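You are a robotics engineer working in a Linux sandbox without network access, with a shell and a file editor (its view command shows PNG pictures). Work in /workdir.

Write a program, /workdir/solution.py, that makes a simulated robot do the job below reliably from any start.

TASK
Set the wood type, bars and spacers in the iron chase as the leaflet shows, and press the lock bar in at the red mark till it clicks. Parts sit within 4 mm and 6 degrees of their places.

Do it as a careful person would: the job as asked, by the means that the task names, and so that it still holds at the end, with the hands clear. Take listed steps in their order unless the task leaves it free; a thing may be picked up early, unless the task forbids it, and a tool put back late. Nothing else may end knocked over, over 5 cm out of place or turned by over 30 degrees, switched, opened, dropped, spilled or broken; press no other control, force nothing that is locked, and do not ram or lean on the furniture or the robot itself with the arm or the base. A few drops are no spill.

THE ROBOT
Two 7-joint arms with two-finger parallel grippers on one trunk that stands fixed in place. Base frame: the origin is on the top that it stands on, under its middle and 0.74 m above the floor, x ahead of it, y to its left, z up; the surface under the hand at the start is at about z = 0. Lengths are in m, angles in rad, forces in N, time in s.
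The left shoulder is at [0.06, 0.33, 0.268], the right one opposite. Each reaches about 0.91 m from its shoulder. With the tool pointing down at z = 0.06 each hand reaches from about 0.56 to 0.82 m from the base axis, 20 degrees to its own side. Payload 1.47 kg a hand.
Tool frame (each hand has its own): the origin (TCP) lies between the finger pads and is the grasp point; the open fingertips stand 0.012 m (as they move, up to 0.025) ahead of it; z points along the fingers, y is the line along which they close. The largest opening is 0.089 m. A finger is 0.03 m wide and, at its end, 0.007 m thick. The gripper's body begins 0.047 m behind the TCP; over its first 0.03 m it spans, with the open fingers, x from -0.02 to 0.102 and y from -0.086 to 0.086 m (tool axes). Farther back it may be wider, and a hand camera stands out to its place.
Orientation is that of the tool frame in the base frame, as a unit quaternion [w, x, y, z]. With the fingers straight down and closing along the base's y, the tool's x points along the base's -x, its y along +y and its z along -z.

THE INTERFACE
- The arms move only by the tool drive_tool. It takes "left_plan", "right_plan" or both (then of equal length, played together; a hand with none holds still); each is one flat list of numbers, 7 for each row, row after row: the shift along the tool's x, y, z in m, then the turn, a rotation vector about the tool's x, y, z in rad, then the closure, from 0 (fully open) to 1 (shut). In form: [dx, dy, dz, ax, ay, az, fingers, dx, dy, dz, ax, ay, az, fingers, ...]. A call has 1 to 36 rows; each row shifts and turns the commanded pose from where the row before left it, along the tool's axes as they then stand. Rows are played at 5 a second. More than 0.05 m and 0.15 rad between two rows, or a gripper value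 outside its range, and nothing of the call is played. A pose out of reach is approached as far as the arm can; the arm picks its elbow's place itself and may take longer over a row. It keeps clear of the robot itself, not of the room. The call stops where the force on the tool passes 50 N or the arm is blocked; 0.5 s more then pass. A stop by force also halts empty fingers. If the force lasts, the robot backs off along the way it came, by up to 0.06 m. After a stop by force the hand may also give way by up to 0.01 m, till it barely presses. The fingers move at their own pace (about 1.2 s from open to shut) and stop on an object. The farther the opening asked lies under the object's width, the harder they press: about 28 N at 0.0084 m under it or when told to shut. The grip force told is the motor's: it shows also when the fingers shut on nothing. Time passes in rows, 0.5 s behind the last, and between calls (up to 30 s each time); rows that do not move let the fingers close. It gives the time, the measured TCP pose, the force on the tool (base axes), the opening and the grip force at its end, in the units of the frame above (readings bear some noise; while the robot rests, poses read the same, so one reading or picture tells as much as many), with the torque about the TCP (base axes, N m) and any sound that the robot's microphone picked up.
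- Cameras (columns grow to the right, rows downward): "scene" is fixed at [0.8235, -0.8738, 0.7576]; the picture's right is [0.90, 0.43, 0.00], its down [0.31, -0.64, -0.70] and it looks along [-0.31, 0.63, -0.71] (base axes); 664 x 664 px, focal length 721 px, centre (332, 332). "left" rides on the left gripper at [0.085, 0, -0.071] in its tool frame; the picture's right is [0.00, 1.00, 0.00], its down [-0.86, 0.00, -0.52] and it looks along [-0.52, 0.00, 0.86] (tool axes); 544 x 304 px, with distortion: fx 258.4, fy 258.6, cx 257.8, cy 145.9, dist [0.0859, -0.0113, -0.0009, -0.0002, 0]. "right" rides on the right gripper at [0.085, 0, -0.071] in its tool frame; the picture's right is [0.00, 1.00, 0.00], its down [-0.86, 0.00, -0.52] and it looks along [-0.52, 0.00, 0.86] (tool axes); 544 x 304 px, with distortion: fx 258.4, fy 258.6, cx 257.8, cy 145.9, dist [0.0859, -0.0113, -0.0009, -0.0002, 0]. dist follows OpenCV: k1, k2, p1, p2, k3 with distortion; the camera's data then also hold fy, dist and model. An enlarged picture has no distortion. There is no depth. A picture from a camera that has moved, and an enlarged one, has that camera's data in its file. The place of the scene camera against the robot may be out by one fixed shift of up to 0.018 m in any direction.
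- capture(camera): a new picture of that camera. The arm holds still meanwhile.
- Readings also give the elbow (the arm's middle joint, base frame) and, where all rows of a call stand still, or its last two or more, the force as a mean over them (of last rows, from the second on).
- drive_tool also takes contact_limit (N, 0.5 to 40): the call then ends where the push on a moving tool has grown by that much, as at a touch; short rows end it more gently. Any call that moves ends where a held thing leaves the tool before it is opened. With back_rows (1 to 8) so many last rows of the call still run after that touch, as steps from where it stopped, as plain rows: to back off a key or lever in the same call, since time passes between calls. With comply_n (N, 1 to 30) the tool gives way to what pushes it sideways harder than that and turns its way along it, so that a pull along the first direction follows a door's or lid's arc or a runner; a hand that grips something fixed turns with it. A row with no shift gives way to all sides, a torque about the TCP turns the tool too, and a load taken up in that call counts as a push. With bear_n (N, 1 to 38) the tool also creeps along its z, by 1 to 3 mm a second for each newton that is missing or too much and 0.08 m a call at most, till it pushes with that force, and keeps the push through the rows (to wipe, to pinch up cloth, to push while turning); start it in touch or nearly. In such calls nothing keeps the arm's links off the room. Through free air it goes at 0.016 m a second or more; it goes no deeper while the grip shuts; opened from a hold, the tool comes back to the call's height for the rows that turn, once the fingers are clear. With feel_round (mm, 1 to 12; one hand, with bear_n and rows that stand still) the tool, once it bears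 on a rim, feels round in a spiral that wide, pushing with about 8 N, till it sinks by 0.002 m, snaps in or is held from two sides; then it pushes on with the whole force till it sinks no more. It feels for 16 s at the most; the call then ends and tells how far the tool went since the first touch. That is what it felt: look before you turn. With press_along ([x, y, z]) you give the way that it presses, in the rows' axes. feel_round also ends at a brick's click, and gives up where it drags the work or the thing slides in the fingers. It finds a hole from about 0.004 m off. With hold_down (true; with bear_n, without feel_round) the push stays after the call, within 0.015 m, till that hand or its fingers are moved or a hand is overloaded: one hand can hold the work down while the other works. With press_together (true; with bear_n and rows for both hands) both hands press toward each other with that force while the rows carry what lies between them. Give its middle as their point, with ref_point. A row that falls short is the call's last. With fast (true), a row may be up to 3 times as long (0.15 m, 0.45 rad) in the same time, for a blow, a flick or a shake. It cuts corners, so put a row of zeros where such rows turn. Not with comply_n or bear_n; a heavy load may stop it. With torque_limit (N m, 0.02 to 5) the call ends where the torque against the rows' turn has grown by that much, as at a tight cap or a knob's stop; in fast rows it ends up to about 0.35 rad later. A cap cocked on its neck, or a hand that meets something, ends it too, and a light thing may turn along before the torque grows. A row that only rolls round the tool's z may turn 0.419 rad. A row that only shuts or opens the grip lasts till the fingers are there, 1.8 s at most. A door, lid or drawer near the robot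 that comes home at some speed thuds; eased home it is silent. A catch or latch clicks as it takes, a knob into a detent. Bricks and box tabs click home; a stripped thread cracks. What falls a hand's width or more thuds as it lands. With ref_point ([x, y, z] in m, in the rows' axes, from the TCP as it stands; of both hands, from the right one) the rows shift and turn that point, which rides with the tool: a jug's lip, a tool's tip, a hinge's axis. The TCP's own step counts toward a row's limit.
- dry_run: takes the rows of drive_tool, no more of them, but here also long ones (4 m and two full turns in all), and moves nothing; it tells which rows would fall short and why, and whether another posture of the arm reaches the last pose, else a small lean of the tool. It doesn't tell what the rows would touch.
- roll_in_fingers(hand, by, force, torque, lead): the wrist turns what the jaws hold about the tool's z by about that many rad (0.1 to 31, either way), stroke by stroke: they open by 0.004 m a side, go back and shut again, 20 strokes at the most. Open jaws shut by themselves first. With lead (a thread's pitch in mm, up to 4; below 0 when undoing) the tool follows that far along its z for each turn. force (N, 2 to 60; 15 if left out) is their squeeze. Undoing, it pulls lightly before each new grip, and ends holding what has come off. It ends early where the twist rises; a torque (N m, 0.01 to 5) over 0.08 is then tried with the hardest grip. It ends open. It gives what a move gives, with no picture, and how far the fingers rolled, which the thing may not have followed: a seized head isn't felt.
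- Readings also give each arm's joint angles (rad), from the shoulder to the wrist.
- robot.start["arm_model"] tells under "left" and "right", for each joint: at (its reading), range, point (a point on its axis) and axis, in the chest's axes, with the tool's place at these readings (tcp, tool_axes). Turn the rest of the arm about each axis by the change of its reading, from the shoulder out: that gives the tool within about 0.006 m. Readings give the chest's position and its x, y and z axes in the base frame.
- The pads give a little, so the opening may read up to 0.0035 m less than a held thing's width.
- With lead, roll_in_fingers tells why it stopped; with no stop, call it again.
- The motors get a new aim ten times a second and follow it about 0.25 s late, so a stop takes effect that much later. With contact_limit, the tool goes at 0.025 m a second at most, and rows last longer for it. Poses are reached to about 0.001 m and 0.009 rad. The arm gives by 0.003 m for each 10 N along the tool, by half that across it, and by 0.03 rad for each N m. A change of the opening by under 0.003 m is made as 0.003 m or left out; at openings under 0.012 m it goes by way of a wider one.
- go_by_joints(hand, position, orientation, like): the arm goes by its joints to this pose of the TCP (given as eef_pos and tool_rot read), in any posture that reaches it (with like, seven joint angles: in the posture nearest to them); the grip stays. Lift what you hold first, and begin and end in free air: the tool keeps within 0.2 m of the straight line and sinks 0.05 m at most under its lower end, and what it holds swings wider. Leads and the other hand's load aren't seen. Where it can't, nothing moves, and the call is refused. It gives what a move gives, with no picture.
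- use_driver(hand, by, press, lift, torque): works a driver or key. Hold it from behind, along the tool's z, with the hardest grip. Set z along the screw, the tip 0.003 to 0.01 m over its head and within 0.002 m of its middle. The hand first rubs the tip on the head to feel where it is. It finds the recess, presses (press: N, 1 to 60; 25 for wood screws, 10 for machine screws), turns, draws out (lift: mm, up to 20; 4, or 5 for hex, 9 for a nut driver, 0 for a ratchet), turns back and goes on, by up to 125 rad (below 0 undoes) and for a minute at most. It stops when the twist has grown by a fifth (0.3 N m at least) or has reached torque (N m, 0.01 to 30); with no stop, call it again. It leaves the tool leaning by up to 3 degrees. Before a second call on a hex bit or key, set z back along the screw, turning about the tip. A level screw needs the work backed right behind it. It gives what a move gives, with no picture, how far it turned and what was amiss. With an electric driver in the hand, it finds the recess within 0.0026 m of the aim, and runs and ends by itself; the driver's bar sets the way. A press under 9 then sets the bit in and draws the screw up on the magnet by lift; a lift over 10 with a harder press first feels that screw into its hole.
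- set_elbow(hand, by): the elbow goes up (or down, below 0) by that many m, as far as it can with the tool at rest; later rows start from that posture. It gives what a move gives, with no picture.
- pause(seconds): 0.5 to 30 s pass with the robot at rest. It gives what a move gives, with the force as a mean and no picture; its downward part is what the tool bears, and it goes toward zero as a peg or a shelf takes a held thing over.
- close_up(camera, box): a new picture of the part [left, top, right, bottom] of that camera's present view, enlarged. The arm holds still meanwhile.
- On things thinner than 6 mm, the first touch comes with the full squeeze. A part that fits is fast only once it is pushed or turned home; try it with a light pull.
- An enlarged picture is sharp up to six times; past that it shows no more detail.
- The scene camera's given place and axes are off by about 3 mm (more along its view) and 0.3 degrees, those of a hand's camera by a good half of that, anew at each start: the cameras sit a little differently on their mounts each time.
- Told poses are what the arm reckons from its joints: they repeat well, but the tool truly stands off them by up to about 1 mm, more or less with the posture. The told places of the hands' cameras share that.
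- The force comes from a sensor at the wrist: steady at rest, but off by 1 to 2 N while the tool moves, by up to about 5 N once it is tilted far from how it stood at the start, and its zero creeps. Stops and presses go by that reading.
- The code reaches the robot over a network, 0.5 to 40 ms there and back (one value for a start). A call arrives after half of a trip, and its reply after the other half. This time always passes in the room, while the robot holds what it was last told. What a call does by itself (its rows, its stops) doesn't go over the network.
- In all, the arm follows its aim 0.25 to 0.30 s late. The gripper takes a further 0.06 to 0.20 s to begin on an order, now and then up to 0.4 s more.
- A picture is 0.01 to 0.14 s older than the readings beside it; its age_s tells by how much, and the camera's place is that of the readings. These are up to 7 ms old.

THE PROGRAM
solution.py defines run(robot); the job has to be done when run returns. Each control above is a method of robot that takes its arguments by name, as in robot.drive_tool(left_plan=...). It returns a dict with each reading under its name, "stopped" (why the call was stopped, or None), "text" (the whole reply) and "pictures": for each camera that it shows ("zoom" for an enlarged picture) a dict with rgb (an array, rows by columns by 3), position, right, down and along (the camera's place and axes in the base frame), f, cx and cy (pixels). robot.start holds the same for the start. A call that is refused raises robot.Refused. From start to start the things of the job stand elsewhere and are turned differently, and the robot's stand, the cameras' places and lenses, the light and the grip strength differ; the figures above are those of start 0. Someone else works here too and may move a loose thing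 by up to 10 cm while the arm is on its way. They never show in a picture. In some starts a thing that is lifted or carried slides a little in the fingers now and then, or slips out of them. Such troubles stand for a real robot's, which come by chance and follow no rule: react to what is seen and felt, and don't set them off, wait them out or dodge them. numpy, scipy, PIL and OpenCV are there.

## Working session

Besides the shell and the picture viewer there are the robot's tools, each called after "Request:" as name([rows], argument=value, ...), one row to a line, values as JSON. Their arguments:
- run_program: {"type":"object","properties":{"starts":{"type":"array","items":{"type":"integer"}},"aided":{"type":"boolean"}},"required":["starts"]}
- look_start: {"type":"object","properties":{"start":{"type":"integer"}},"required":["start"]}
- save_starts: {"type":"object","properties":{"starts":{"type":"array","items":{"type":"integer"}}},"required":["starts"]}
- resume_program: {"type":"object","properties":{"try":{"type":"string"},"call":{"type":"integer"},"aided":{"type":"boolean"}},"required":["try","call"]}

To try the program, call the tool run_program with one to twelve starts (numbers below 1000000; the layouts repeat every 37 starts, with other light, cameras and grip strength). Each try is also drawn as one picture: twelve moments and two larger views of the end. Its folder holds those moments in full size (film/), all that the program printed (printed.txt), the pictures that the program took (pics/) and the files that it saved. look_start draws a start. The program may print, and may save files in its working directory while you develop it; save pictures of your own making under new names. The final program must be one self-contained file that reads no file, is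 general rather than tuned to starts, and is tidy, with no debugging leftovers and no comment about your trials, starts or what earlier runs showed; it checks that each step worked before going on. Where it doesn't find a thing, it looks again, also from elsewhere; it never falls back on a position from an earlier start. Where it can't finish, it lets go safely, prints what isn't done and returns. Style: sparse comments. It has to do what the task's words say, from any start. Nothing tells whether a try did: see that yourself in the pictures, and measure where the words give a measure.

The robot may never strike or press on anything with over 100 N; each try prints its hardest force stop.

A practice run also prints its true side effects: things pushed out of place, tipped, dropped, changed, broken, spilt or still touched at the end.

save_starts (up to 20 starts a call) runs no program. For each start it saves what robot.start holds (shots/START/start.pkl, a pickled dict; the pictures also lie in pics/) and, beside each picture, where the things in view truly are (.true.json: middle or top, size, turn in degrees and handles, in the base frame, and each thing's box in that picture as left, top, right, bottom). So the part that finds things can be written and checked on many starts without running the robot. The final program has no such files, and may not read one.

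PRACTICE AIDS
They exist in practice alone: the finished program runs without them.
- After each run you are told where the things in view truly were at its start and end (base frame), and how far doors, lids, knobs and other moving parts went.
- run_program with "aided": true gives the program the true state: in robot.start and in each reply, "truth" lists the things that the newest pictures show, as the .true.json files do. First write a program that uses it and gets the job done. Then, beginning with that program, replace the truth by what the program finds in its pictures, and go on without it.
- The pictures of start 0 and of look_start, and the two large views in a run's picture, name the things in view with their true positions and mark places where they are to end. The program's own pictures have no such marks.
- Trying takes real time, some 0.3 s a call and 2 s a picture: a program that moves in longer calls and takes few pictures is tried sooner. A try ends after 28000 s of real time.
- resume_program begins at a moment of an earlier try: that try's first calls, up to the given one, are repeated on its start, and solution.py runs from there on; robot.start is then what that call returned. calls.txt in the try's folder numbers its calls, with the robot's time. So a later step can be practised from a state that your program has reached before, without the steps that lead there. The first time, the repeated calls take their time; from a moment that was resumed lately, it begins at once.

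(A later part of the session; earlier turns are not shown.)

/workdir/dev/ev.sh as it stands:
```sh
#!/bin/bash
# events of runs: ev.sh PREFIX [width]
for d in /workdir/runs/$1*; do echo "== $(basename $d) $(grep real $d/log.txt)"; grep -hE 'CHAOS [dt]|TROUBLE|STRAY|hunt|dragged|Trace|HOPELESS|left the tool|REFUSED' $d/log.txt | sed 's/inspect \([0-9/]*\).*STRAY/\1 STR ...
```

Request:
run_program(starts=[78,80,82,83,85,86,87,89], aided=true)

```text
start 78: the program ran to its end; ended at 934 s after 551 calls; force stops 0; side effects: none; picture: runs/032_start78/film.png
truly, at the start (base frame, m): furniture bar middle [0.314, -0.164, 0.018], turned 138.0 degrees; blank spacer middle [0.709, -0.351, 0.018], turned -47.0 degrees; poster letter o middle [0.805, -0.448, 0.021], turned -53.0 degrees; poster letter p middle [0.429, -0.18, 0.021], turned -45.0 degrees; poster letter e middle [0.373, -0.02, 0.021], turned -48.0 degrees; poster letter n middle [0.763, -0.496, 0.021], turned 166.0 degrees; blank spacer middle [0.703, -0.454, 0.018], turned -39.0 degrees; furniture bar middle [0.656, -0.503, 0.018], turned -45.0 degrees; poster letter s middle [0.494, -0.107, 0.021], turned 153.0 degrees; poster letter t middle [0.655, -0.406, 0.021], turned -45.0 degrees; poster letter u middle [0.435, -0.077, 0.021], turned -41.0 degrees; poster letter d middle [0.757, -0.4, 0.021], turned -42.0 degrees; poster letter i middle [0.277, -0.051, 0.021], turned -96.0 degrees; poster letter o middle [0.397, -0.12, 0.021], turned -151.0 degrees; furniture bar middle [0.295, -0.214, 0.018], turned -45.0 degrees; lock bar middle [0.558, -0.532, 0.019], turned -178.0 degrees
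truly, at the end (base frame, m): furniture bar middle [0.485, -0.35, 0.023], turned -45.0 degrees; blank spacer middle [0.504, -0.24, 0.023], turned 135.0 degrees; poster letter o middle [0.463, -0.285, 0.026], turned -45.0 degrees; poster letter p middle [0.557, -0.292, 0.026], turned -45.0 degrees; poster letter e middle [0.539, -0.275, 0.026], turned -45.0 degrees; poster letter n middle [0.521, -0.257, 0.026], turned -45.0 degrees; blank spacer middle [0.593, -0.328, 0.023], turned 135.0 degrees; furniture bar middle [0.571, -0.264, 0.023], turned -45.0 degrees; poster letter s middle [0.547, -0.37, 0.026], turned -45.0 degrees; poster letter t middle [0.529, -0.352, 0.026], turned -45.0 degrees; poster letter u middle [0.511, -0.333, 0.026], turned -45.0 degrees; poster letter d middle [0.492, -0.314, 0.026], turned -45.0 degrees; poster letter i middle [0.478, -0.3, 0.026], turned -45.0 degrees; poster letter o middle [0.576, -0.311, 0.026], turned 135.0 degrees; furniture bar middle [0.528, -0.306, 0.023], turned 135.0 degrees; lock bar middle [0.47, -0.364, 0.025], turned 135.0 degrees
The forme is set and the lock bar has clicked.

start 80: the program ran to its end; ended at 1007 s after 601 calls; force stops 0; side effects: none; picture: runs/032_start80/film.png
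truly, at the start (base frame, m): furniture bar middle [0.331, -0.178, 0.018], turned -45.0 degrees; blank spacer middle [0.709, -0.351, 0.018], turned -47.0 degrees; poster letter o middle [0.854, -0.499, 0.021], turned -36.0 degrees; poster letter p middle [0.472, -0.185, 0.021], turned -134.0 degrees; poster letter e middle [0.387, -0.029, 0.021], turned -47.0 degrees; poster letter n middle [0.773, -0.575, 0.021], turned -41.0 degrees; blank spacer middle [0.703, -0.454, 0.018], turned -39.0 degrees; furniture bar middle [0.656, -0.503, 0.018], turned -45.0 degrees; poster letter s middle [0.483, -0.125, 0.021], turned -47.0 degrees; poster letter t middle [0.655, -0.406, 0.021], turned -45.0 degrees; poster letter u middle [0.435, -0.077, 0.021], turned -41.0 degrees; poster letter d middle [0.736, -0.4, 0.021], turned 102.0 degrees; poster letter i middle [0.313, -0.055, 0.021], turned 27.0 degrees; poster letter o middle [0.373, -0.117, 0.021], turned 35.0 degrees; furniture bar middle [0.254, -0.221, 0.017], turned -72.0 degrees; lock bar middle [0.62, -0.54, 0.02], turned -45.0 degrees
truly, at the end (base frame, m): furniture bar middle [0.528, -0.307, 0.023], turned 135.0 degrees; blank spacer middle [0.504, -0.24, 0.023], turned 135.0 degrees; poster letter o middle [0.463, -0.285, 0.026], turned -45.0 degrees; poster letter p middle [0.557, -0.293, 0.026], turned -45.0 degrees; poster letter e middle [0.539, -0.275, 0.026], turned -45.0 degrees; poster letter n middle [0.521, -0.257, 0.026], turned -45.0 degrees; blank spacer middle [0.594, -0.329, 0.023], turned 135.0 degrees; furniture bar middle [0.571, -0.263, 0.023], turned -45.0 degrees; poster letter s middle [0.548, -0.37, 0.026], turned -45.0 degrees; poster letter t middle [0.53, -0.351, 0.026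], turned -45.0 degrees; poster letter u middle [0.511, -0.333, 0.026], turned -45.0 degrees; poster letter d middle [0.492, -0.314, 0.026], turned -45.0 degrees; poster letter i middle [0.478, -0.299, 0.026], turned -45.0 degrees; poster letter o middle [0.576, -0.312, 0.026], turned -45.0 degrees; furniture bar middle [0.485, -0.35, 0.023], turned 135.0 degrees; lock bar middle [0.47, -0.364, 0.025], turned -45.0 degrees
The forme is set and the lock bar has clicked.

start 82: the program ran to its end; ended at 941 s after 547 calls; force stops 0; side effects: none; picture: runs/032_start82/film.png
truly, at the start (base frame, m): furniture bar middle [0.331, -0.178, 0.018], turned -45.0 degrees; blank spacer middle [0.711, -0.324, 0.018], turned -133.0 degrees; poster letter o middle [0.892, -0.466, 0.019], turned 109.0 degrees; poster letter p middle [0.462, -0.191, 0.021], turned 149.0 degrees; poster letter e middle [0.385, -0.054, 0.021], turned 127.0 degrees; poster letter n middle [0.852, -0.546, 0.019], turned 88.0 degrees; blank spacer middle [0.701, -0.474, 0.018], turned -35.0 degrees; furniture bar middle [0.656, -0.503, 0.018], turned -45.0 degrees; poster letter s middle [0.534, -0.153, 0.021], turned 41.0 degrees; poster letter t middle [0.651, -0.383, 0.021], turned -98.0 degrees; poster letter u middle [0.449, -0.124, 0.021], turned -145.0 degrees; poster letter d middle [0.757, -0.4, 0.021], turned -42.0 degrees; poster letter i middle [0.31, -0.081, 0.021], turned 52.0 degrees; poster letter o middle [0.38, -0.132, 0.021], turned -45.0 degrees; furniture bar middle [0.295, -0.214, 0.018], turned -45.0 degrees; lock bar middle [0.661, -0.63, 0.02], turned -64.0 degrees
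truly, at the end (base frame, m): furniture bar middle [0.528, -0.307, 0.023], turned 135.0 degrees; blank spacer middle [0.504, -0.24, 0.023], turned -45.0 degrees; poster letter o middle [0.463, -0.285, 0.026], turned 135.0 degrees; poster letter p middle [0.557, -0.292, 0.026], turned -45.0 degrees; poster letter e middle [0.539, -0.275, 0.026], turned -45.0 degrees; poster letter n middle [0.521, -0.257, 0.026], turned -45.0 degrees; blank spacer middle [0.593, -0.328, 0.023], turned 135.0 degrees; furniture bar middle [0.571, -0.263, 0.023], turned -45.0 degrees; poster letter s middle [0.548, -0.37, 0.026], turned -45.0 degrees; poster letter t middle [0.529, -0.351, 0.026], turned -45.0 degrees; poster letter u middle [0.511, -0.333, 0.026], turned -45.0 degrees; poster letter d middle [0.492, -0.314, 0.026], turned -45.0 degrees; poster letter i middle [0.477, -0.299, 0.026], turned -45.0 degrees; poster letter o middle [0.576, -0.311, 0.026], turned 135.0 degrees; furniture bar middle [0.484, -0.35, 0.023], turned 135.0 degrees; lock bar middle [0.47, -0.364, 0.025], turned -45.0 degrees
The forme is set and the lock bar has clicked.

start 83: the program ran to its end; ended at 999 s after 560 calls; force stops 0; side effects: none; picture: runs/032_start83/film.png
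truly, at the start (base frame, m): furniture bar middle [0.331, -0.249, 0.018], turned -45.0 degrees; blank spacer middle [0.715, -0.439, 0.018], turned -99.0 degrees; poster letter o middle [0.805, -0.518, 0.021], turned -53.0 degrees; poster letter p middle [0.445, -0.249, 0.021], turned 56.0 degrees; poster letter e middle [0.395, -0.081, 0.021], turned 121.0 degrees; poster letter n middle [0.751, -0.573, 0.021], turned -44.0 degrees; blank spacer middle [0.703, -0.525, 0.018], turned -39.0 degrees; furniture bar middle [0.656, -0.574, 0.018], turned -45.0 degrees; poster letter s middle [0.498, -0.225, 0.021], turned 65.0 degrees; poster letter t middle [0.655, -0.477, 0.021], turned -45.0 degrees; poster letter u middle [0.448, -0.151, 0.021], turned 155.0 degrees; poster letter d middle [0.757, -0.47, 0.021], turned -42.0 degrees; poster letter i middle [0.32, -0.074, 0.021], turned -176.0 degrees; poster letter o middle [0.38, -0.202, 0.021], turned -45.0 degrees; furniture bar middle [0.312, -0.326, 0.018], turned -71.0 degrees; lock bar middle [0.62, -0.61, 0.02], turned -45.0 degrees
truly, at the end (base frame, m): furniture bar middle [0.485, -0.421, 0.023], turned 135.0 degrees; blank spacer middle [0.594, -0.4, 0.023], turned -45.0 degrees; poster letter o middle [0.463, -0.356, 0.026], turned -45.0 degrees; poster letter p middle [0.557, -0.363, 0.026], turned -45.0 degrees; poster letter e middle [0.539, -0.346, 0.026], turned -45.0 degrees; poster letter n middle [0.521, -0.328, 0.026], turned -45.0 degrees; blank spacer middle [0.504, -0.311, 0.023], turned 135.0 degrees; furniture bar middle [0.528, -0.377, 0.023], turned -45.0 degrees; poster letter s middle [0.548, -0.441, 0.026], turned -45.0 degrees; poster letter t middle [0.53, -0.423, 0.026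], turned -45.0 degrees; poster letter u middle [0.511, -0.404, 0.026], turned -45.0 degrees; poster letter d middle [0.492, -0.385, 0.026], turned -45.0 degrees; poster letter i middle [0.478, -0.37, 0.026], turned 135.0 degrees; poster letter o middle [0.576, -0.382, 0.026], turned -45.0 degrees; furniture bar middle [0.571, -0.334, 0.023], turned -45.0 degrees; lock bar middle [0.47, -0.435, 0.025], turned -45.0 degrees
The forme is set and the lock bar has clicked.

start 85: the program ran to its end; ended at 1009 s after 610 calls; force stops 0; side effects: none; picture: runs/032_start85/film.png
truly, at the start (base frame, m): furniture bar middle [0.331, -0.249, 0.018], turned -45.0 degrees; blank spacer middle [0.676, -0.393, 0.018], turned -48.0 degrees; poster letter o middle [0.853, -0.573, 0.021], turned 61.0 degrees; poster letter p middle [0.429, -0.25, 0.021], turned -45.0 degrees; poster letter e middle [0.375, -0.077, 0.021], turned 144.0 degrees; poster letter n middle [0.767, -0.616, 0.021], turned -76.0 degrees; blank spacer middle [0.716, -0.527, 0.018], turned -83.0 degrees; furniture bar middle [0.656, -0.574, 0.018], turned -45.0 degrees; poster letter s middle [0.483, -0.196, 0.021], turned -47.0 degrees; poster letter t middle [0.643, -0.491, 0.021], turned 88.0 degrees; poster letter u middle [0.4, -0.162, 0.021], turned -147.0 degrees; poster letter d middle [0.744, -0.458, 0.021], turned 176.0 degrees; poster letter i middle [0.32, -0.111, 0.021], turned 80.0 degrees; poster letter o middle [0.368, -0.216, 0.021], turned 172.0 degrees; furniture bar middle [0.311, -0.337, 0.018], turned 167.0 degrees; lock bar middle [0.653, -0.643, 0.02], turned -45.0 degrees
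truly, at the end (base frame, m): furniture bar middle [0.528, -0.377, 0.023], turned -45.0 degrees; blank spacer middle [0.504, -0.31, 0.023], turned -45.0 degrees; poster letter o middle [0.463, -0.356, 0.026], turned -45.0 degrees; poster letter p middle [0.557, -0.363, 0.026], turned -45.0 degrees; poster letter e middle [0.539, -0.345, 0.026], turned -45.0 degrees; poster letter n middle [0.521, -0.327, 0.026], turned 135.0 degrees; blank spacer middle [0.593, -0.399, 0.023], turned -45.0 degrees; furniture bar middle [0.484, -0.421, 0.023], turned -45.0 degrees; poster letter s middle [0.548, -0.441, 0.026], turned -45.0 degrees; poster letter t middle [0.53, -0.423, 0.026], turned -45.0 degrees; poster letter u middle [0.511, -0.404, 0.026], turned -45.0 degrees; poster letter d middle [0.492, -0.385, 0.026], turned -45.0 degrees; poster letter i middle [0.477, -0.371, 0.026], turned 135.0 degrees; poster letter o middle [0.576, -0.382, 0.026], turned -45.0 degrees; furniture bar middle [0.571, -0.334, 0.023], turned 135.0 degrees; lock bar middle [0.47, -0.435, 0.025], turned -45.0 degrees
The forme is set and the lock bar has clicked.

start 86: the program ran to its end; ended at 907 s after 546 calls; force stops 0; side effects: none; picture: runs/032_start86/film.png
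truly, at the start (base frame, m): furniture bar middle [0.331, -0.178, 0.018], turned -45.0 degrees; blank spacer middle [0.709, -0.351, 0.018], turned -47.0 degrees; poster letter o middle [0.888, -0.461, 0.019], turned -40.0 degrees; poster letter p middle [0.429, -0.18, 0.021], turned -45.0 degrees; poster letter e middle [0.387, -0.029, 0.021], turned -47.0 degrees; poster letter n middle [0.769, -0.583, 0.021], turned -3.0 degrees; blank spacer middle [0.703, -0.47, 0.018], turned -1.0 degrees; furniture bar middle [0.656, -0.503, 0.018], turned -45.0 degrees; poster letter s middle [0.483, -0.125, 0.021], turned -47.0 degrees; poster letter t middle [0.643, -0.374, 0.021], turned -40.0 degrees; poster letter u middle [0.41, -0.089, 0.021], turned -130.0 degrees; poster letter d middle [0.757, -0.4, 0.021], turned -42.0 degrees; poster letter i middle [0.32, -0.045, 0.021], turned 156.0 degrees; poster letter o middle [0.352, -0.127, 0.021], turned -150.0 degrees; furniture bar middle [0.295, -0.214, 0.018], turned -45.0 degrees; lock bar middle [0.602, -0.562, 0.02], turned 97.0 degrees
truly, at the end (base frame, m): furniture bar middle [0.571, -0.264, 0.023], turned 135.0 degrees; blank spacer middle [0.504, -0.24, 0.023], turned -45.0 degrees; poster letter o middle [0.463, -0.285, 0.026], turned 135.0 degrees; poster letter p middle [0.557, -0.293, 0.026], turned -45.0 degrees; poster letter e middle [0.539, -0.275, 0.026], turned -45.0 degrees; poster letter n middle [0.521, -0.257, 0.026], turned 135.0 degrees; blank spacer middle [0.593, -0.329, 0.023], turned -45.0 degrees; furniture bar middle [0.528, -0.307, 0.023], turned 135.0 degrees; poster letter s middle [0.547, -0.37, 0.026], turned -45.0 degrees; poster letter t middle [0.529, -0.352, 0.026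], turned -45.0 degrees; poster letter u middle [0.511, -0.334, 0.026], turned -45.0 degrees; poster letter d middle [0.492, -0.315, 0.026], turned -45.0 degrees; poster letter i middle [0.477, -0.3, 0.026], turned 135.0 degrees; poster letter o middle [0.576, -0.312, 0.026], turned 135.0 degrees; furniture bar middle [0.484, -0.35, 0.023], turned 135.0 degrees; lock bar middle [0.47, -0.364, 0.025], turned 135.0 degrees
The forme is set and the lock bar has clicked.

start 87: the program ran to its end; ended at 975 s after 591 calls; force stops 0; side effects: none; picture: runs/032_start87/film.png
truly, at the start (base frame, m): furniture bar middle [0.331, -0.178, 0.018], turned -45.0 degrees; blank spacer middle [0.711, -0.33, 0.018], turned -103.0 degrees; poster letter o middle [0.86, -0.46, 0.021], turned -26.0 degrees; poster letter p middle [0.461, -0.19, 0.021], turned 135.0 degrees; poster letter e middle [0.414, -0.045, 0.021], turned -85.0 degrees; poster letter n middle [0.834, -0.525, 0.021], turned 37.0 degrees; blank spacer middle [0.704, -0.437, 0.018], turned 83.0 degrees; furniture bar middle [0.656, -0.503, 0.018], turned -45.0 degrees; poster letter s middle [0.453, -0.1, 0.021], turned 125.0 degrees; poster letter t middle [0.655, -0.406, 0.021], turned -45.0 degrees; poster letter u middle [0.262, -0.089, 0.021], turned 149.0 degrees; poster letter d middle [0.76, -0.387, 0.021], turned -141.0 degrees; poster letter i middle [0.327, -0.111, 0.021], turned 123.0 degrees; poster letter o middle [0.38, -0.132, 0.021], turned -45.0 degrees; furniture bar middle [0.295, -0.214, 0.018], turned -45.0 degrees; lock bar middle [0.62, -0.54, 0.02], turned -45.0 degrees
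truly, at the end (base frame, m): furniture bar middle [0.571, -0.264, 0.023], turned -45.0 degrees; blank spacer middle [0.504, -0.24, 0.023], turned 135.0 degrees; poster letter o middle [0.463, -0.285, 0.026], turned -45.0 degrees; poster letter p middle [0.557, -0.293, 0.026], turned -45.0 degrees; poster letter e middle [0.539, -0.275, 0.026], turned -45.0 degrees; poster letter n middle [0.521, -0.258, 0.026], turned -45.0 degrees; blank spacer middle [0.593, -0.329, 0.023], turned 135.0 degrees; furniture bar middle [0.528, -0.307, 0.023], turned -45.0 degrees; poster letter s middle [0.547, -0.37, 0.026], turned -45.0 degrees; poster letter t middle [0.529, -0.352, 0.026], turned -45.0 degrees; poster letter u middle [0.511, -0.334, 0.026], turned -45.0 degrees; poster letter d middle [0.492, -0.315, 0.026], turned -45.0 degrees; poster letter i middle [0.477, -0.3, 0.026], turned 135.0 degrees; poster letter o middle [0.576, -0.312, 0.026], turned -45.0 degrees; furniture bar middle [0.484, -0.35, 0.023], turned 135.0 degrees; lock bar middle [0.47, -0.364, 0.025], turned -45.0 degrees
The forme is set and the lock bar has clicked.

start 89: the program ran to its end; ended at 1006 s after 577 calls; force stops 0; side effects: none; picture: runs/032_start89/film.png
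truly, at the start (base frame, m): furniture bar middle [0.331, -0.178, 0.018], turned -45.0 degrees; blank spacer middle [0.704, -0.33, 0.018], turned -3.0 degrees; poster letter o middle [0.856, -0.484, 0.021], turned 92.0 degrees; poster letter p middle [0.404, -0.179, 0.021], turned 160.0 degrees; poster letter e middle [0.387, -0.029, 0.021], turned -47.0 degrees; poster letter n middle [0.76, -0.579, 0.021], turned 18.0 degrees; blank spacer middle [0.703, -0.43, 0.018], turned 24.0 degrees; furniture bar middle [0.656, -0.503, 0.018], turned -45.0 degrees; poster letter s middle [0.484, -0.147, 0.021], turned -82.0 degrees; poster letter t middle [0.655, -0.406, 0.021], turned -45.0 degrees; poster letter u middle [0.433, -0.086, 0.021], turned 161.0 degrees; poster letter d middle [0.757, -0.4, 0.021], turned -42.0 degrees; poster letter i middle [0.314, -0.041, 0.021], turned -2.0 degrees; poster letter o middle [0.38, -0.132, 0.021], turned -45.0 degrees; furniture bar middle [0.295, -0.214, 0.018], turned -45.0 degrees; lock bar middle [0.61, -0.569, 0.02], turned -13.0 degrees
truly, at the end (base frame, m): furniture bar middle [0.528, -0.307, 0.023], turned -45.0 degrees; blank spacer middle [0.504, -0.24, 0.023], turned -45.0 degrees; poster letter o middle [0.463, -0.285, 0.026], turned -45.0 degrees; poster letter p middle [0.557, -0.292, 0.026], turned -45.0 degrees; poster letter e middle [0.539, -0.275, 0.026], turned -45.0 degrees; poster letter n middle [0.521, -0.257, 0.026], turned -45.0 degrees; blank spacer middle [0.593, -0.329, 0.023], turned 135.0 degrees; furniture bar middle [0.571, -0.263, 0.023], turned -45.0 degrees; poster letter s middle [0.547, -0.37, 0.026], turned -45.0 degrees; poster letter t middle [0.529, -0.352, 0.026], turned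 -45.0 degrees; poster letter u middle [0.511, -0.333, 0.026], turned -45.0 degrees; poster letter d middle [0.492, -0.314, 0.026], turned -45.0 degrees; poster letter i middle [0.477, -0.3, 0.026], turned -45.0 degrees; poster letter o middle [0.576, -0.311, 0.026], turned 135.0 degrees; furniture bar middle [0.484, -0.35, 0.023], turned 135.0 degrees; lock bar middle [0.47, -0.364, 0.025], turned -45.0 degrees
The forme is set and the lock bar has clicked.
```

```bash
cd /workdir/dev; ./ev.sh 032 150; for d in ../runs/032*; do echo "$(basename $d) staged $(grep -c staged $d/log.txt) $(grep 'inspect 16/16' $d/log.txt | tail -1 | cut -c1-420)"; done
```

```text
== 032_start78 real 1451 s
 #135 pick TROUBLE the E is no longer where it was
 #241 hunt O 7.9s O(296,109,7 t0 0.84) [-0.2 -1. -0.4] yaw -0 tilt 0
== 032_start80 real 1503 s
 #298 drive row 16 (right hand): the held thing left the tool [0.7, 0.7, 0.6]
 #298 lower TROUBLE the hand was stopped on its way
== 032_start82 real 1424 s
== 032_start83 real 1526 s
 #43 hunt U 2.9s U(-217,113,6 t180 0.45) [0.4 0.7 0.3] yaw 0 tilt 0
 #72 hunt O 4.3s O(296,109,7 t0 0.87) [-1. -1. 0.3] yaw -1 tilt 0
 #75 touch_top TROUBLE the spacer is no longer where it was
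== 032_start85 real 1529 s
 #534 drive row 9 (right hand): the held thing left the tool [0.2, -0.8, -0.3]
 #534 lower TROUBLE the hand was stopped on its way
== 032_start86 real 1378 s
 #45 pick TROUBLE the bar is no longer where it was
== 032_start87 real 1462 s
 #206 drive row 4 (right hand): the held thing left the tool [0.3, 0.7, 0.0]
 #206 pick TROUBLE the O slipped from the fingers
 #491 drive row 4 (right hand): the held thing left the tool [-0.4, 0.7, -0.6]
 #491 pick TROUBLE the bar slipped from the fingers
== 032_start89 real 1501 s
 #76 touch_top TROUBLE the spacer is no longer where it was
032_start78 staged 1    #550 inspect 16/16 ba(0.4,0.7,-0.1|0.93) sp(-0.7,0.9,0.2|0.97) N(-1.0,1.0,0.1|0.95) E(-1.1,0.9,0.1|0.94) P(-1.4,0.8,-0.2|0.94) O(-1.6,0.9,-0.5|0.91) sp(-1.7,0.9,0.0|0.99) ba(-0.2,1.5,-0.1|0.58) O(-0.3,1.8,-0.1|0.94) I(-0.8,1.6,-0.1|0.99) D(-1.1,1.7,-0.1|0.97) U(-1.3,1.2,-0.0|0.98) T(-1.7,1.0,0.1|0.95) S(-2.0,1.1,-0.4|0.89) ba(0.8,1.4,-0.2|0.65) lo(-0.1,0.1,-0.2|0.90) TRUE-EST [-0.3  0.2 -1.9] yaw 0 tilt 0 
032_start80 staged 5    #600 inspect 16/16 ba(-0.3,0.8,0.0|0.95) sp(-1.1,1.0,0.1|0.96) N(-1.0,1.2,0.1|0.93) E(-1.2,1.0,0.1|0.93) P(-1.1,0.8,0.1|0.95) O(-1.0,1.0,-0.4|0.93) sp(-0.6,1.0,-0.0|0.97) ba(0.2,1.0,0.1|0.48) O(-0.6,1.8,-0.0|0.97) I(-1.0,1.7,0.0|0.97) D(-1.2,1.7,0.0|0.96) U(-1.5,1.6,-0.0|0.97) T(-1.7,1.6,0.1|0.96) S(-1.4,1.6,-0.3|0.92) ba(0.1,2.1,-0.0|0.60) lo(-0.1,0.3,-0.0|0.85) TRUE-EST [-0.3 -0.5 -1.8] yaw 0 tilt 0 
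032_start82 staged 2    #546 inspect 16/16 ba(-0.3,0.7,-0.0|0.90) sp(-0.8,0.7,0.3|0.93) N(-1.0,0.9,-0.0|0.91) E(-1.2,0.6,0.1|0.91) P(-1.5,0.5,0.0|0.92) O(-1.8,0.7,-0.4|0.88) sp(-1.9,0.7,-0.1|0.96) ba(-0.1,1.2,0.2|0.58) O(-0.5,1.6,-0.1|0.94) I(-0.9,1.7,0.0|0.99) D(-1.2,1.6,0.1|0.98) U(-1.4,1.6,-0.0|0.97) T(-1.9,1.6,0.1|0.91) S(-1.6,1.6,-0.5|0.87) ba(-0.3,1.5,-0.1|0.56) lo(-0.1,0.2,-0.1|0.90) TRUE-EST [-0.1 -0.3 -1.2] yaw 0 tilt 0 
032_start83 staged 3    #559 inspect 16/16 ba(-0.3,0.7,-0.0|0.94) sp(-0.6,0.9,0.5|0.98) N(-0.9,0.9,0.0|0.94) E(-0.8,0.8,0.0|0.94) P(-1.0,0.7,-0.0|0.94) O(-1.3,0.9,-0.3|0.89) sp(-0.4,0.9,-0.0|0.98) ba(0.4,1.5,0.2|0.55) O(-0.5,1.6,-0.0|0.95) I(-0.8,1.5,-0.0|0.98) D(-1.1,1.7,0.1|0.99) U(-1.3,1.2,-0.2|0.97) T(-1.5,1.2,0.2|0.93) S(-1.7,1.1,-0.2|0.88) ba(0.5,1.4,-0.1|0.66) lo(-0.0,-0.1,0.1|0.91) TRUE-EST [ 0.2 -0.8 -0.9] yaw -0 tilt 0 
032_start85 staged 6    #609 inspect 16/16 ba(0.3,0.7,0.0|0.92) sp(-0.9,0.7,0.1|0.92) N(-1.0,0.9,0.0|0.92) E(-1.2,0.7,0.0|0.91) P(-1.4,0.6,-0.1|0.93) O(-1.7,1.0,-0.4|0.92) sp(-1.4,0.9,-0.0|0.96) ba(0.3,1.3,0.2|0.49) O(-0.5,1.2,-0.2|0.96) I(-0.9,1.1,0.1|0.98) D(-0.9,1.1,0.2|0.96) U(-1.1,1.3,-0.1|0.98) T(-1.4,1.2,0.0|0.95) S(-1.6,1.4,-0.2|0.91) ba(0.1,0.5,-0.1|0.64) lo(-0.1,0.1,-0.0|0.87) TRUE-EST [-0.5 -0.4 -1.6] yaw -0 tilt 0 
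032_start86 staged 2    #545 inspect 16/16 ba(0.5,0.6,-0.2|0.88) sp(-1.0,0.7,0.0|0.90) N(-0.5,0.5,0.2|0.91) E(-0.5,0.4,0.2|0.89) P(-0.7,0.3,0.1|0.93) O(-1.0,0.4,-0.2|0.92) sp(-0.9,0.4,0.1|0.93) ba(0.1,1.0,-0.3|0.53) O(-0.5,1.2,-0.1|0.96) I(-0.9,0.8,-0.0|0.97) D(-1.2,0.9,-0.1|0.95) U(-1.4,0.9,0.1|0.97) T(-1.9,1.0,0.3|0.95) S(-2.0,1.3,-0.4|0.91) ba(0.3,1.1,0.0|0.69) lo(-0.1,0.3,-0.1|0.85) TRUE-EST [ 0.2 -0.1 -1.2] yaw 0 tilt 0 
032_start87 staged 4    #590 inspect 16/16 ba(-0.2,0.5,0.0|0.93) sp(-0.6,0.7,-0.3|0.95) N(-0.5,0.0,0.2|0.94) E(-0.6,0.3,-0.1|0.92) P(-0.8,0.3,-0.1|0.92) O(-1.0,0.7,-0.5|0.87) sp(-1.2,0.6,0.1|0.98) ba(-0.1,1.2,-0.0|0.61) O(-0.5,1.0,0.0|0.94) I(-0.9,0.9,0.0|0.98) D(-1.2,0.8,0.2|0.97) U(-1.5,0.8,0.1|0.96) T(-1.8,1.0,0.4|0.93) S(-2.2,1.2,-0.1|0.88) ba(0.4,1.1,0.1|0.74) lo(-0.1,-0.0,0.0|0.91) TRUE-EST [-0.4 -0.4 -1. ] yaw -0 tilt 0 
032_start89 staged 3    #576 inspect 16/16 ba(-0.2,0.7,-0.0|0.94) sp(-0.7,0.8,0.2|0.96) N(-1.0,0.9,-0.1|0.92) E(-1.3,0.8,0.1|0.93) P(-1.5,0.7,0.0|0.95) O(-1.7,0.8,-0.2|0.93) sp(-1.3,0.8,0.0|0.97) ba(-0.2,1.4,-0.1|0.52) O(-0.4,1.3,-0.3|0.95) I(-0.8,1.2,0.1|0.98) D(-1.2,1.1,0.1|0.96) U(-1.4,1.0,0.0|0.97) T(-1.7,0.8,0.2|0.97) S(-1.9,1.2,-0.3|0.93) ba(0.6,1.5,-0.1|0.75) lo(-0.0,0.1,-0.1|0.85) TRUE-EST [-0.2 -0.2 -1. ] yaw -0 tilt 0 
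```

View /workdir/runs/032_start85/film.png

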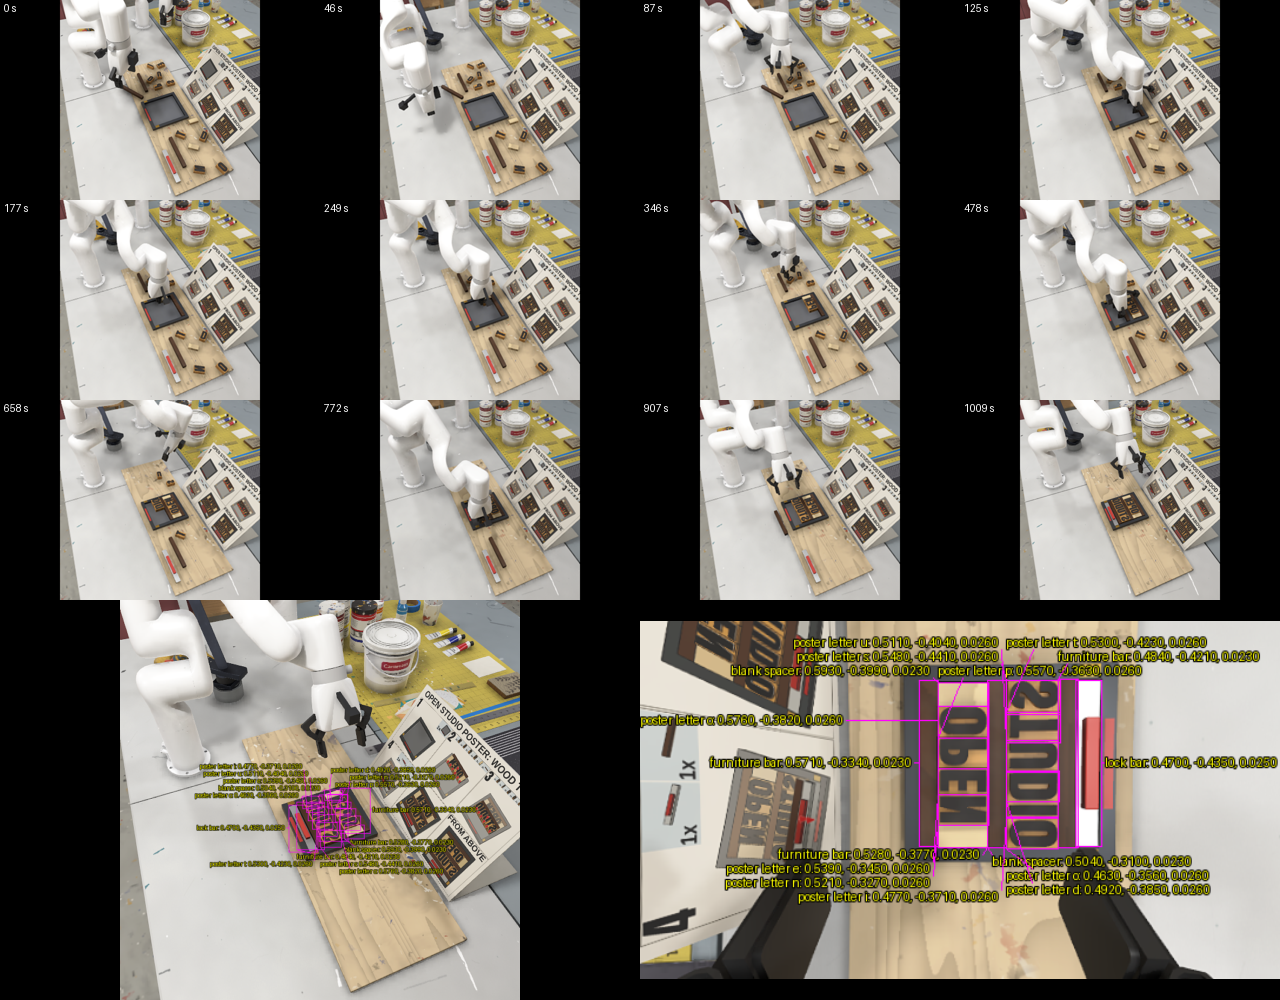

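```bash
cd /workdir/runs; show(){ echo "== $1"; awk -v a=$2 -v b=$3 '{ if (match($0,/#[0-9]+/)) { n=substr($0,RSTART+1,RLENGTH-1)+0; if (n>=a && n<=b) print } }' $1/log.txt | sed -E "/SLOT/! s/ ($4)\([^)]*\)//g" | cut -c1-200; }; show 032_start89 68 92 'bar|lock|[A-Z]'; show 032_start83 68 92 'bar|lock|[A-Z]'; show 032_start78 128 150 'bar|lock|spacer|[A-DF-Z]'; show 032_start86 42 60 'lock|spacer|[A-Z]'
```

```text
== 032_start89
   #69 inspect 1/1 ba(-0.3,0.9,0.1|0.81) TRUE-EST [0.5 0.3 0.4] yaw -0 tilt 0 
#73 t=139 SLOT 1 spacer(141,119,4 t0 0.83) loose 15 TRUE-EST [0.5 0.5 0.4] yaw 0 tilt 0
   #76 touch_top TROUBLE the spacer is no longer where it was
#81 round [141.1 118.7   0. ] 15 spacer(211,48,3 t0 0.82) spacer(127,92,4 t0 0.86)
   #85 inspect 1/1 ba(-0.3,0.8,-0.0|0.85) TRUE-EST [0.3 0.  0.4] yaw -0 tilt 0 
#85 recovered
#89 t=172 SLOT 1 spacer(127,92,4 t0 0.79) loose 15 TRUE-EST [-0.4 -0.1  0.4] yaw -0 tilt 0
      #92 drive cont=3.0 row 24 touch  [0.2, -0.1, 0.8]
   #92 touched spacer -0.3 TRUE-EST [-0.4 -0.1  0.4] yaw -0 tilt 0
== 032_start83
   #68 inspect 1/1 ba(-0.0,0.8,-0.1|0.81) TRUE-EST [ 0.3 -0.7  0.3] yaw 0 tilt 0 
   #72 hunt O 4.3s TRUE-EST [-1.  -1.   0.3] yaw -1 tilt 0
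#72 t=136 SLOT 1 spacer(228,31,4 t0 0.84) loose 15 TRUE-EST [ 0.2 -0.7  0.3] yaw -0 tilt 0
   #75 touch_top TROUBLE the spacer is no longer where it was
#80 round [229.4  31.7   0. ] 15 spacer(195,54,4 t0 0.85) spacer(176,101,4 t0 0.90)
#80 recovered
#84 t=170 SLOT 1 spacer(176,100,3 t0 0.89) loose 15 TRUE-EST [ 0.3 -0.4  0.3] yaw -0 tilt 0
      #87 drive cont=3.0 row 24 touch  [0.2, -0.3, 0.1]
   #87 touched spacer -0.1 TRUE-EST [ 0.3 -0.4  0.3] yaw -0 tilt 0
== 032_start78
   #128 inspect 3/3 TRUE-EST [-0.2  0.2 -0.4] yaw -0 tilt 0 
      #130 go_by    [0.2, -0.3, 0.0]
#133 t=236 SLOT 3 E(-312,105,7 t0 0.77) loose 13 TRUE-EST [-0.5 -0.5 -0.4] yaw 0 tilt 0
   #135 pick TROUBLE the E is no longer where it was
#140 round [-306.9  104.3    0. ] 13 E(-310,24,7 t0 0.77)
#140 recovered
#144 t=255 SLOT 3 E(-310,25,7 t0 0.79) loose 12 TRUE-EST [ 0.4 -0.3 -0.4] yaw 0 tilt 0
   #150 picked E open 63 width 45.0 read 44.7 lean 0 TRUE-EST [ 0.1  0.1 -0.4] yaw 0 tilt 0
== 032_start86
#43 t=84 SLOT 0 bar(-229,-38,4 t0 0.80) loose 16 TRUE-EST [-0.3  1.   0.9] yaw 0 tilt 0
   #45 pick TROUBLE the bar is no longer where it was
#50 round [-228.5  -38.2    0. ] 16 bar(230,-37,4 t0 0.77) bar(-229,-89,3 t0 0.82) bar(-171,-30,4 t0 0.78)
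#50 recovered
      #52 go_by    [0.5, -0.2, -0.1]
#55 t=106 SLOT 0 bar(-172,-30,4 t0 0.75) loose 16 TRUE-EST [0.1 0.4 0.9] yaw 0 tilt 0
```

```bash
cd /workdir; rm -rf dev/src_v7; cp -r src dev/src_v7; python3 dev/build.py final; cp solution.py dev/final_v1.py; grep -nE "truth|open\(|pickle|log\(|print\(|start ?[0-9]|RESUME|CHAOS" solution.py | grep -v "np.log"; grep -nE "^\s*#" solution.py | grep -v -- "-----"; md5sum solution.py
```

```text
1957 lines
1954:        print(f"Stopped: {reason}.")
1957:    print("Not done: " + "; ".join(undone) + "." if undone else "The forme is set and the lock bar has clicked.")
269:        # The arm scatters round its aim, so single readings correct the aim only in part.
291:        # A touch bends the arm aside, but its aim stays on the line.
547:# The chase's frame lies on the middle of its floor: x along the rows, y away from the red mark.
559:# Width of each block and the mirrored face of its letter as seen from above, in mm.
860:    # Grain and paint on the board look much like a spacer's edges, so a spacer has to be plain to see.
986:            # Of poses that are turned alike only the best is bred on.
1018:# What stands round the chase, in the frame that the chase has at first.
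1248:        # Of a kind that is seen more often than it is needed, the doubtful ones are dropped.
1594:        # A finger that is under the part has to be drawn out level.
1625:                # With the fingers in the way, the part has to be let go above the table.
1756:        # (turn of the tool, opening, height of the tips): with the fingers' flat, with their edges, with one finger
1786:                # The fingers cannot get at a bar from the gap, so they push it with a letter of the row.
1815:            # Later parts hide the edges of the low ones, whose colour then has to do.
1819:        # A narrow gap in a row looks much like an I, but has no wood at its ends.
1856:            # A bar is a little higher than it is wide, so the opening tells if it lay on its side.
e0a83714ea187ba570c353ea39437818  solution.py
```

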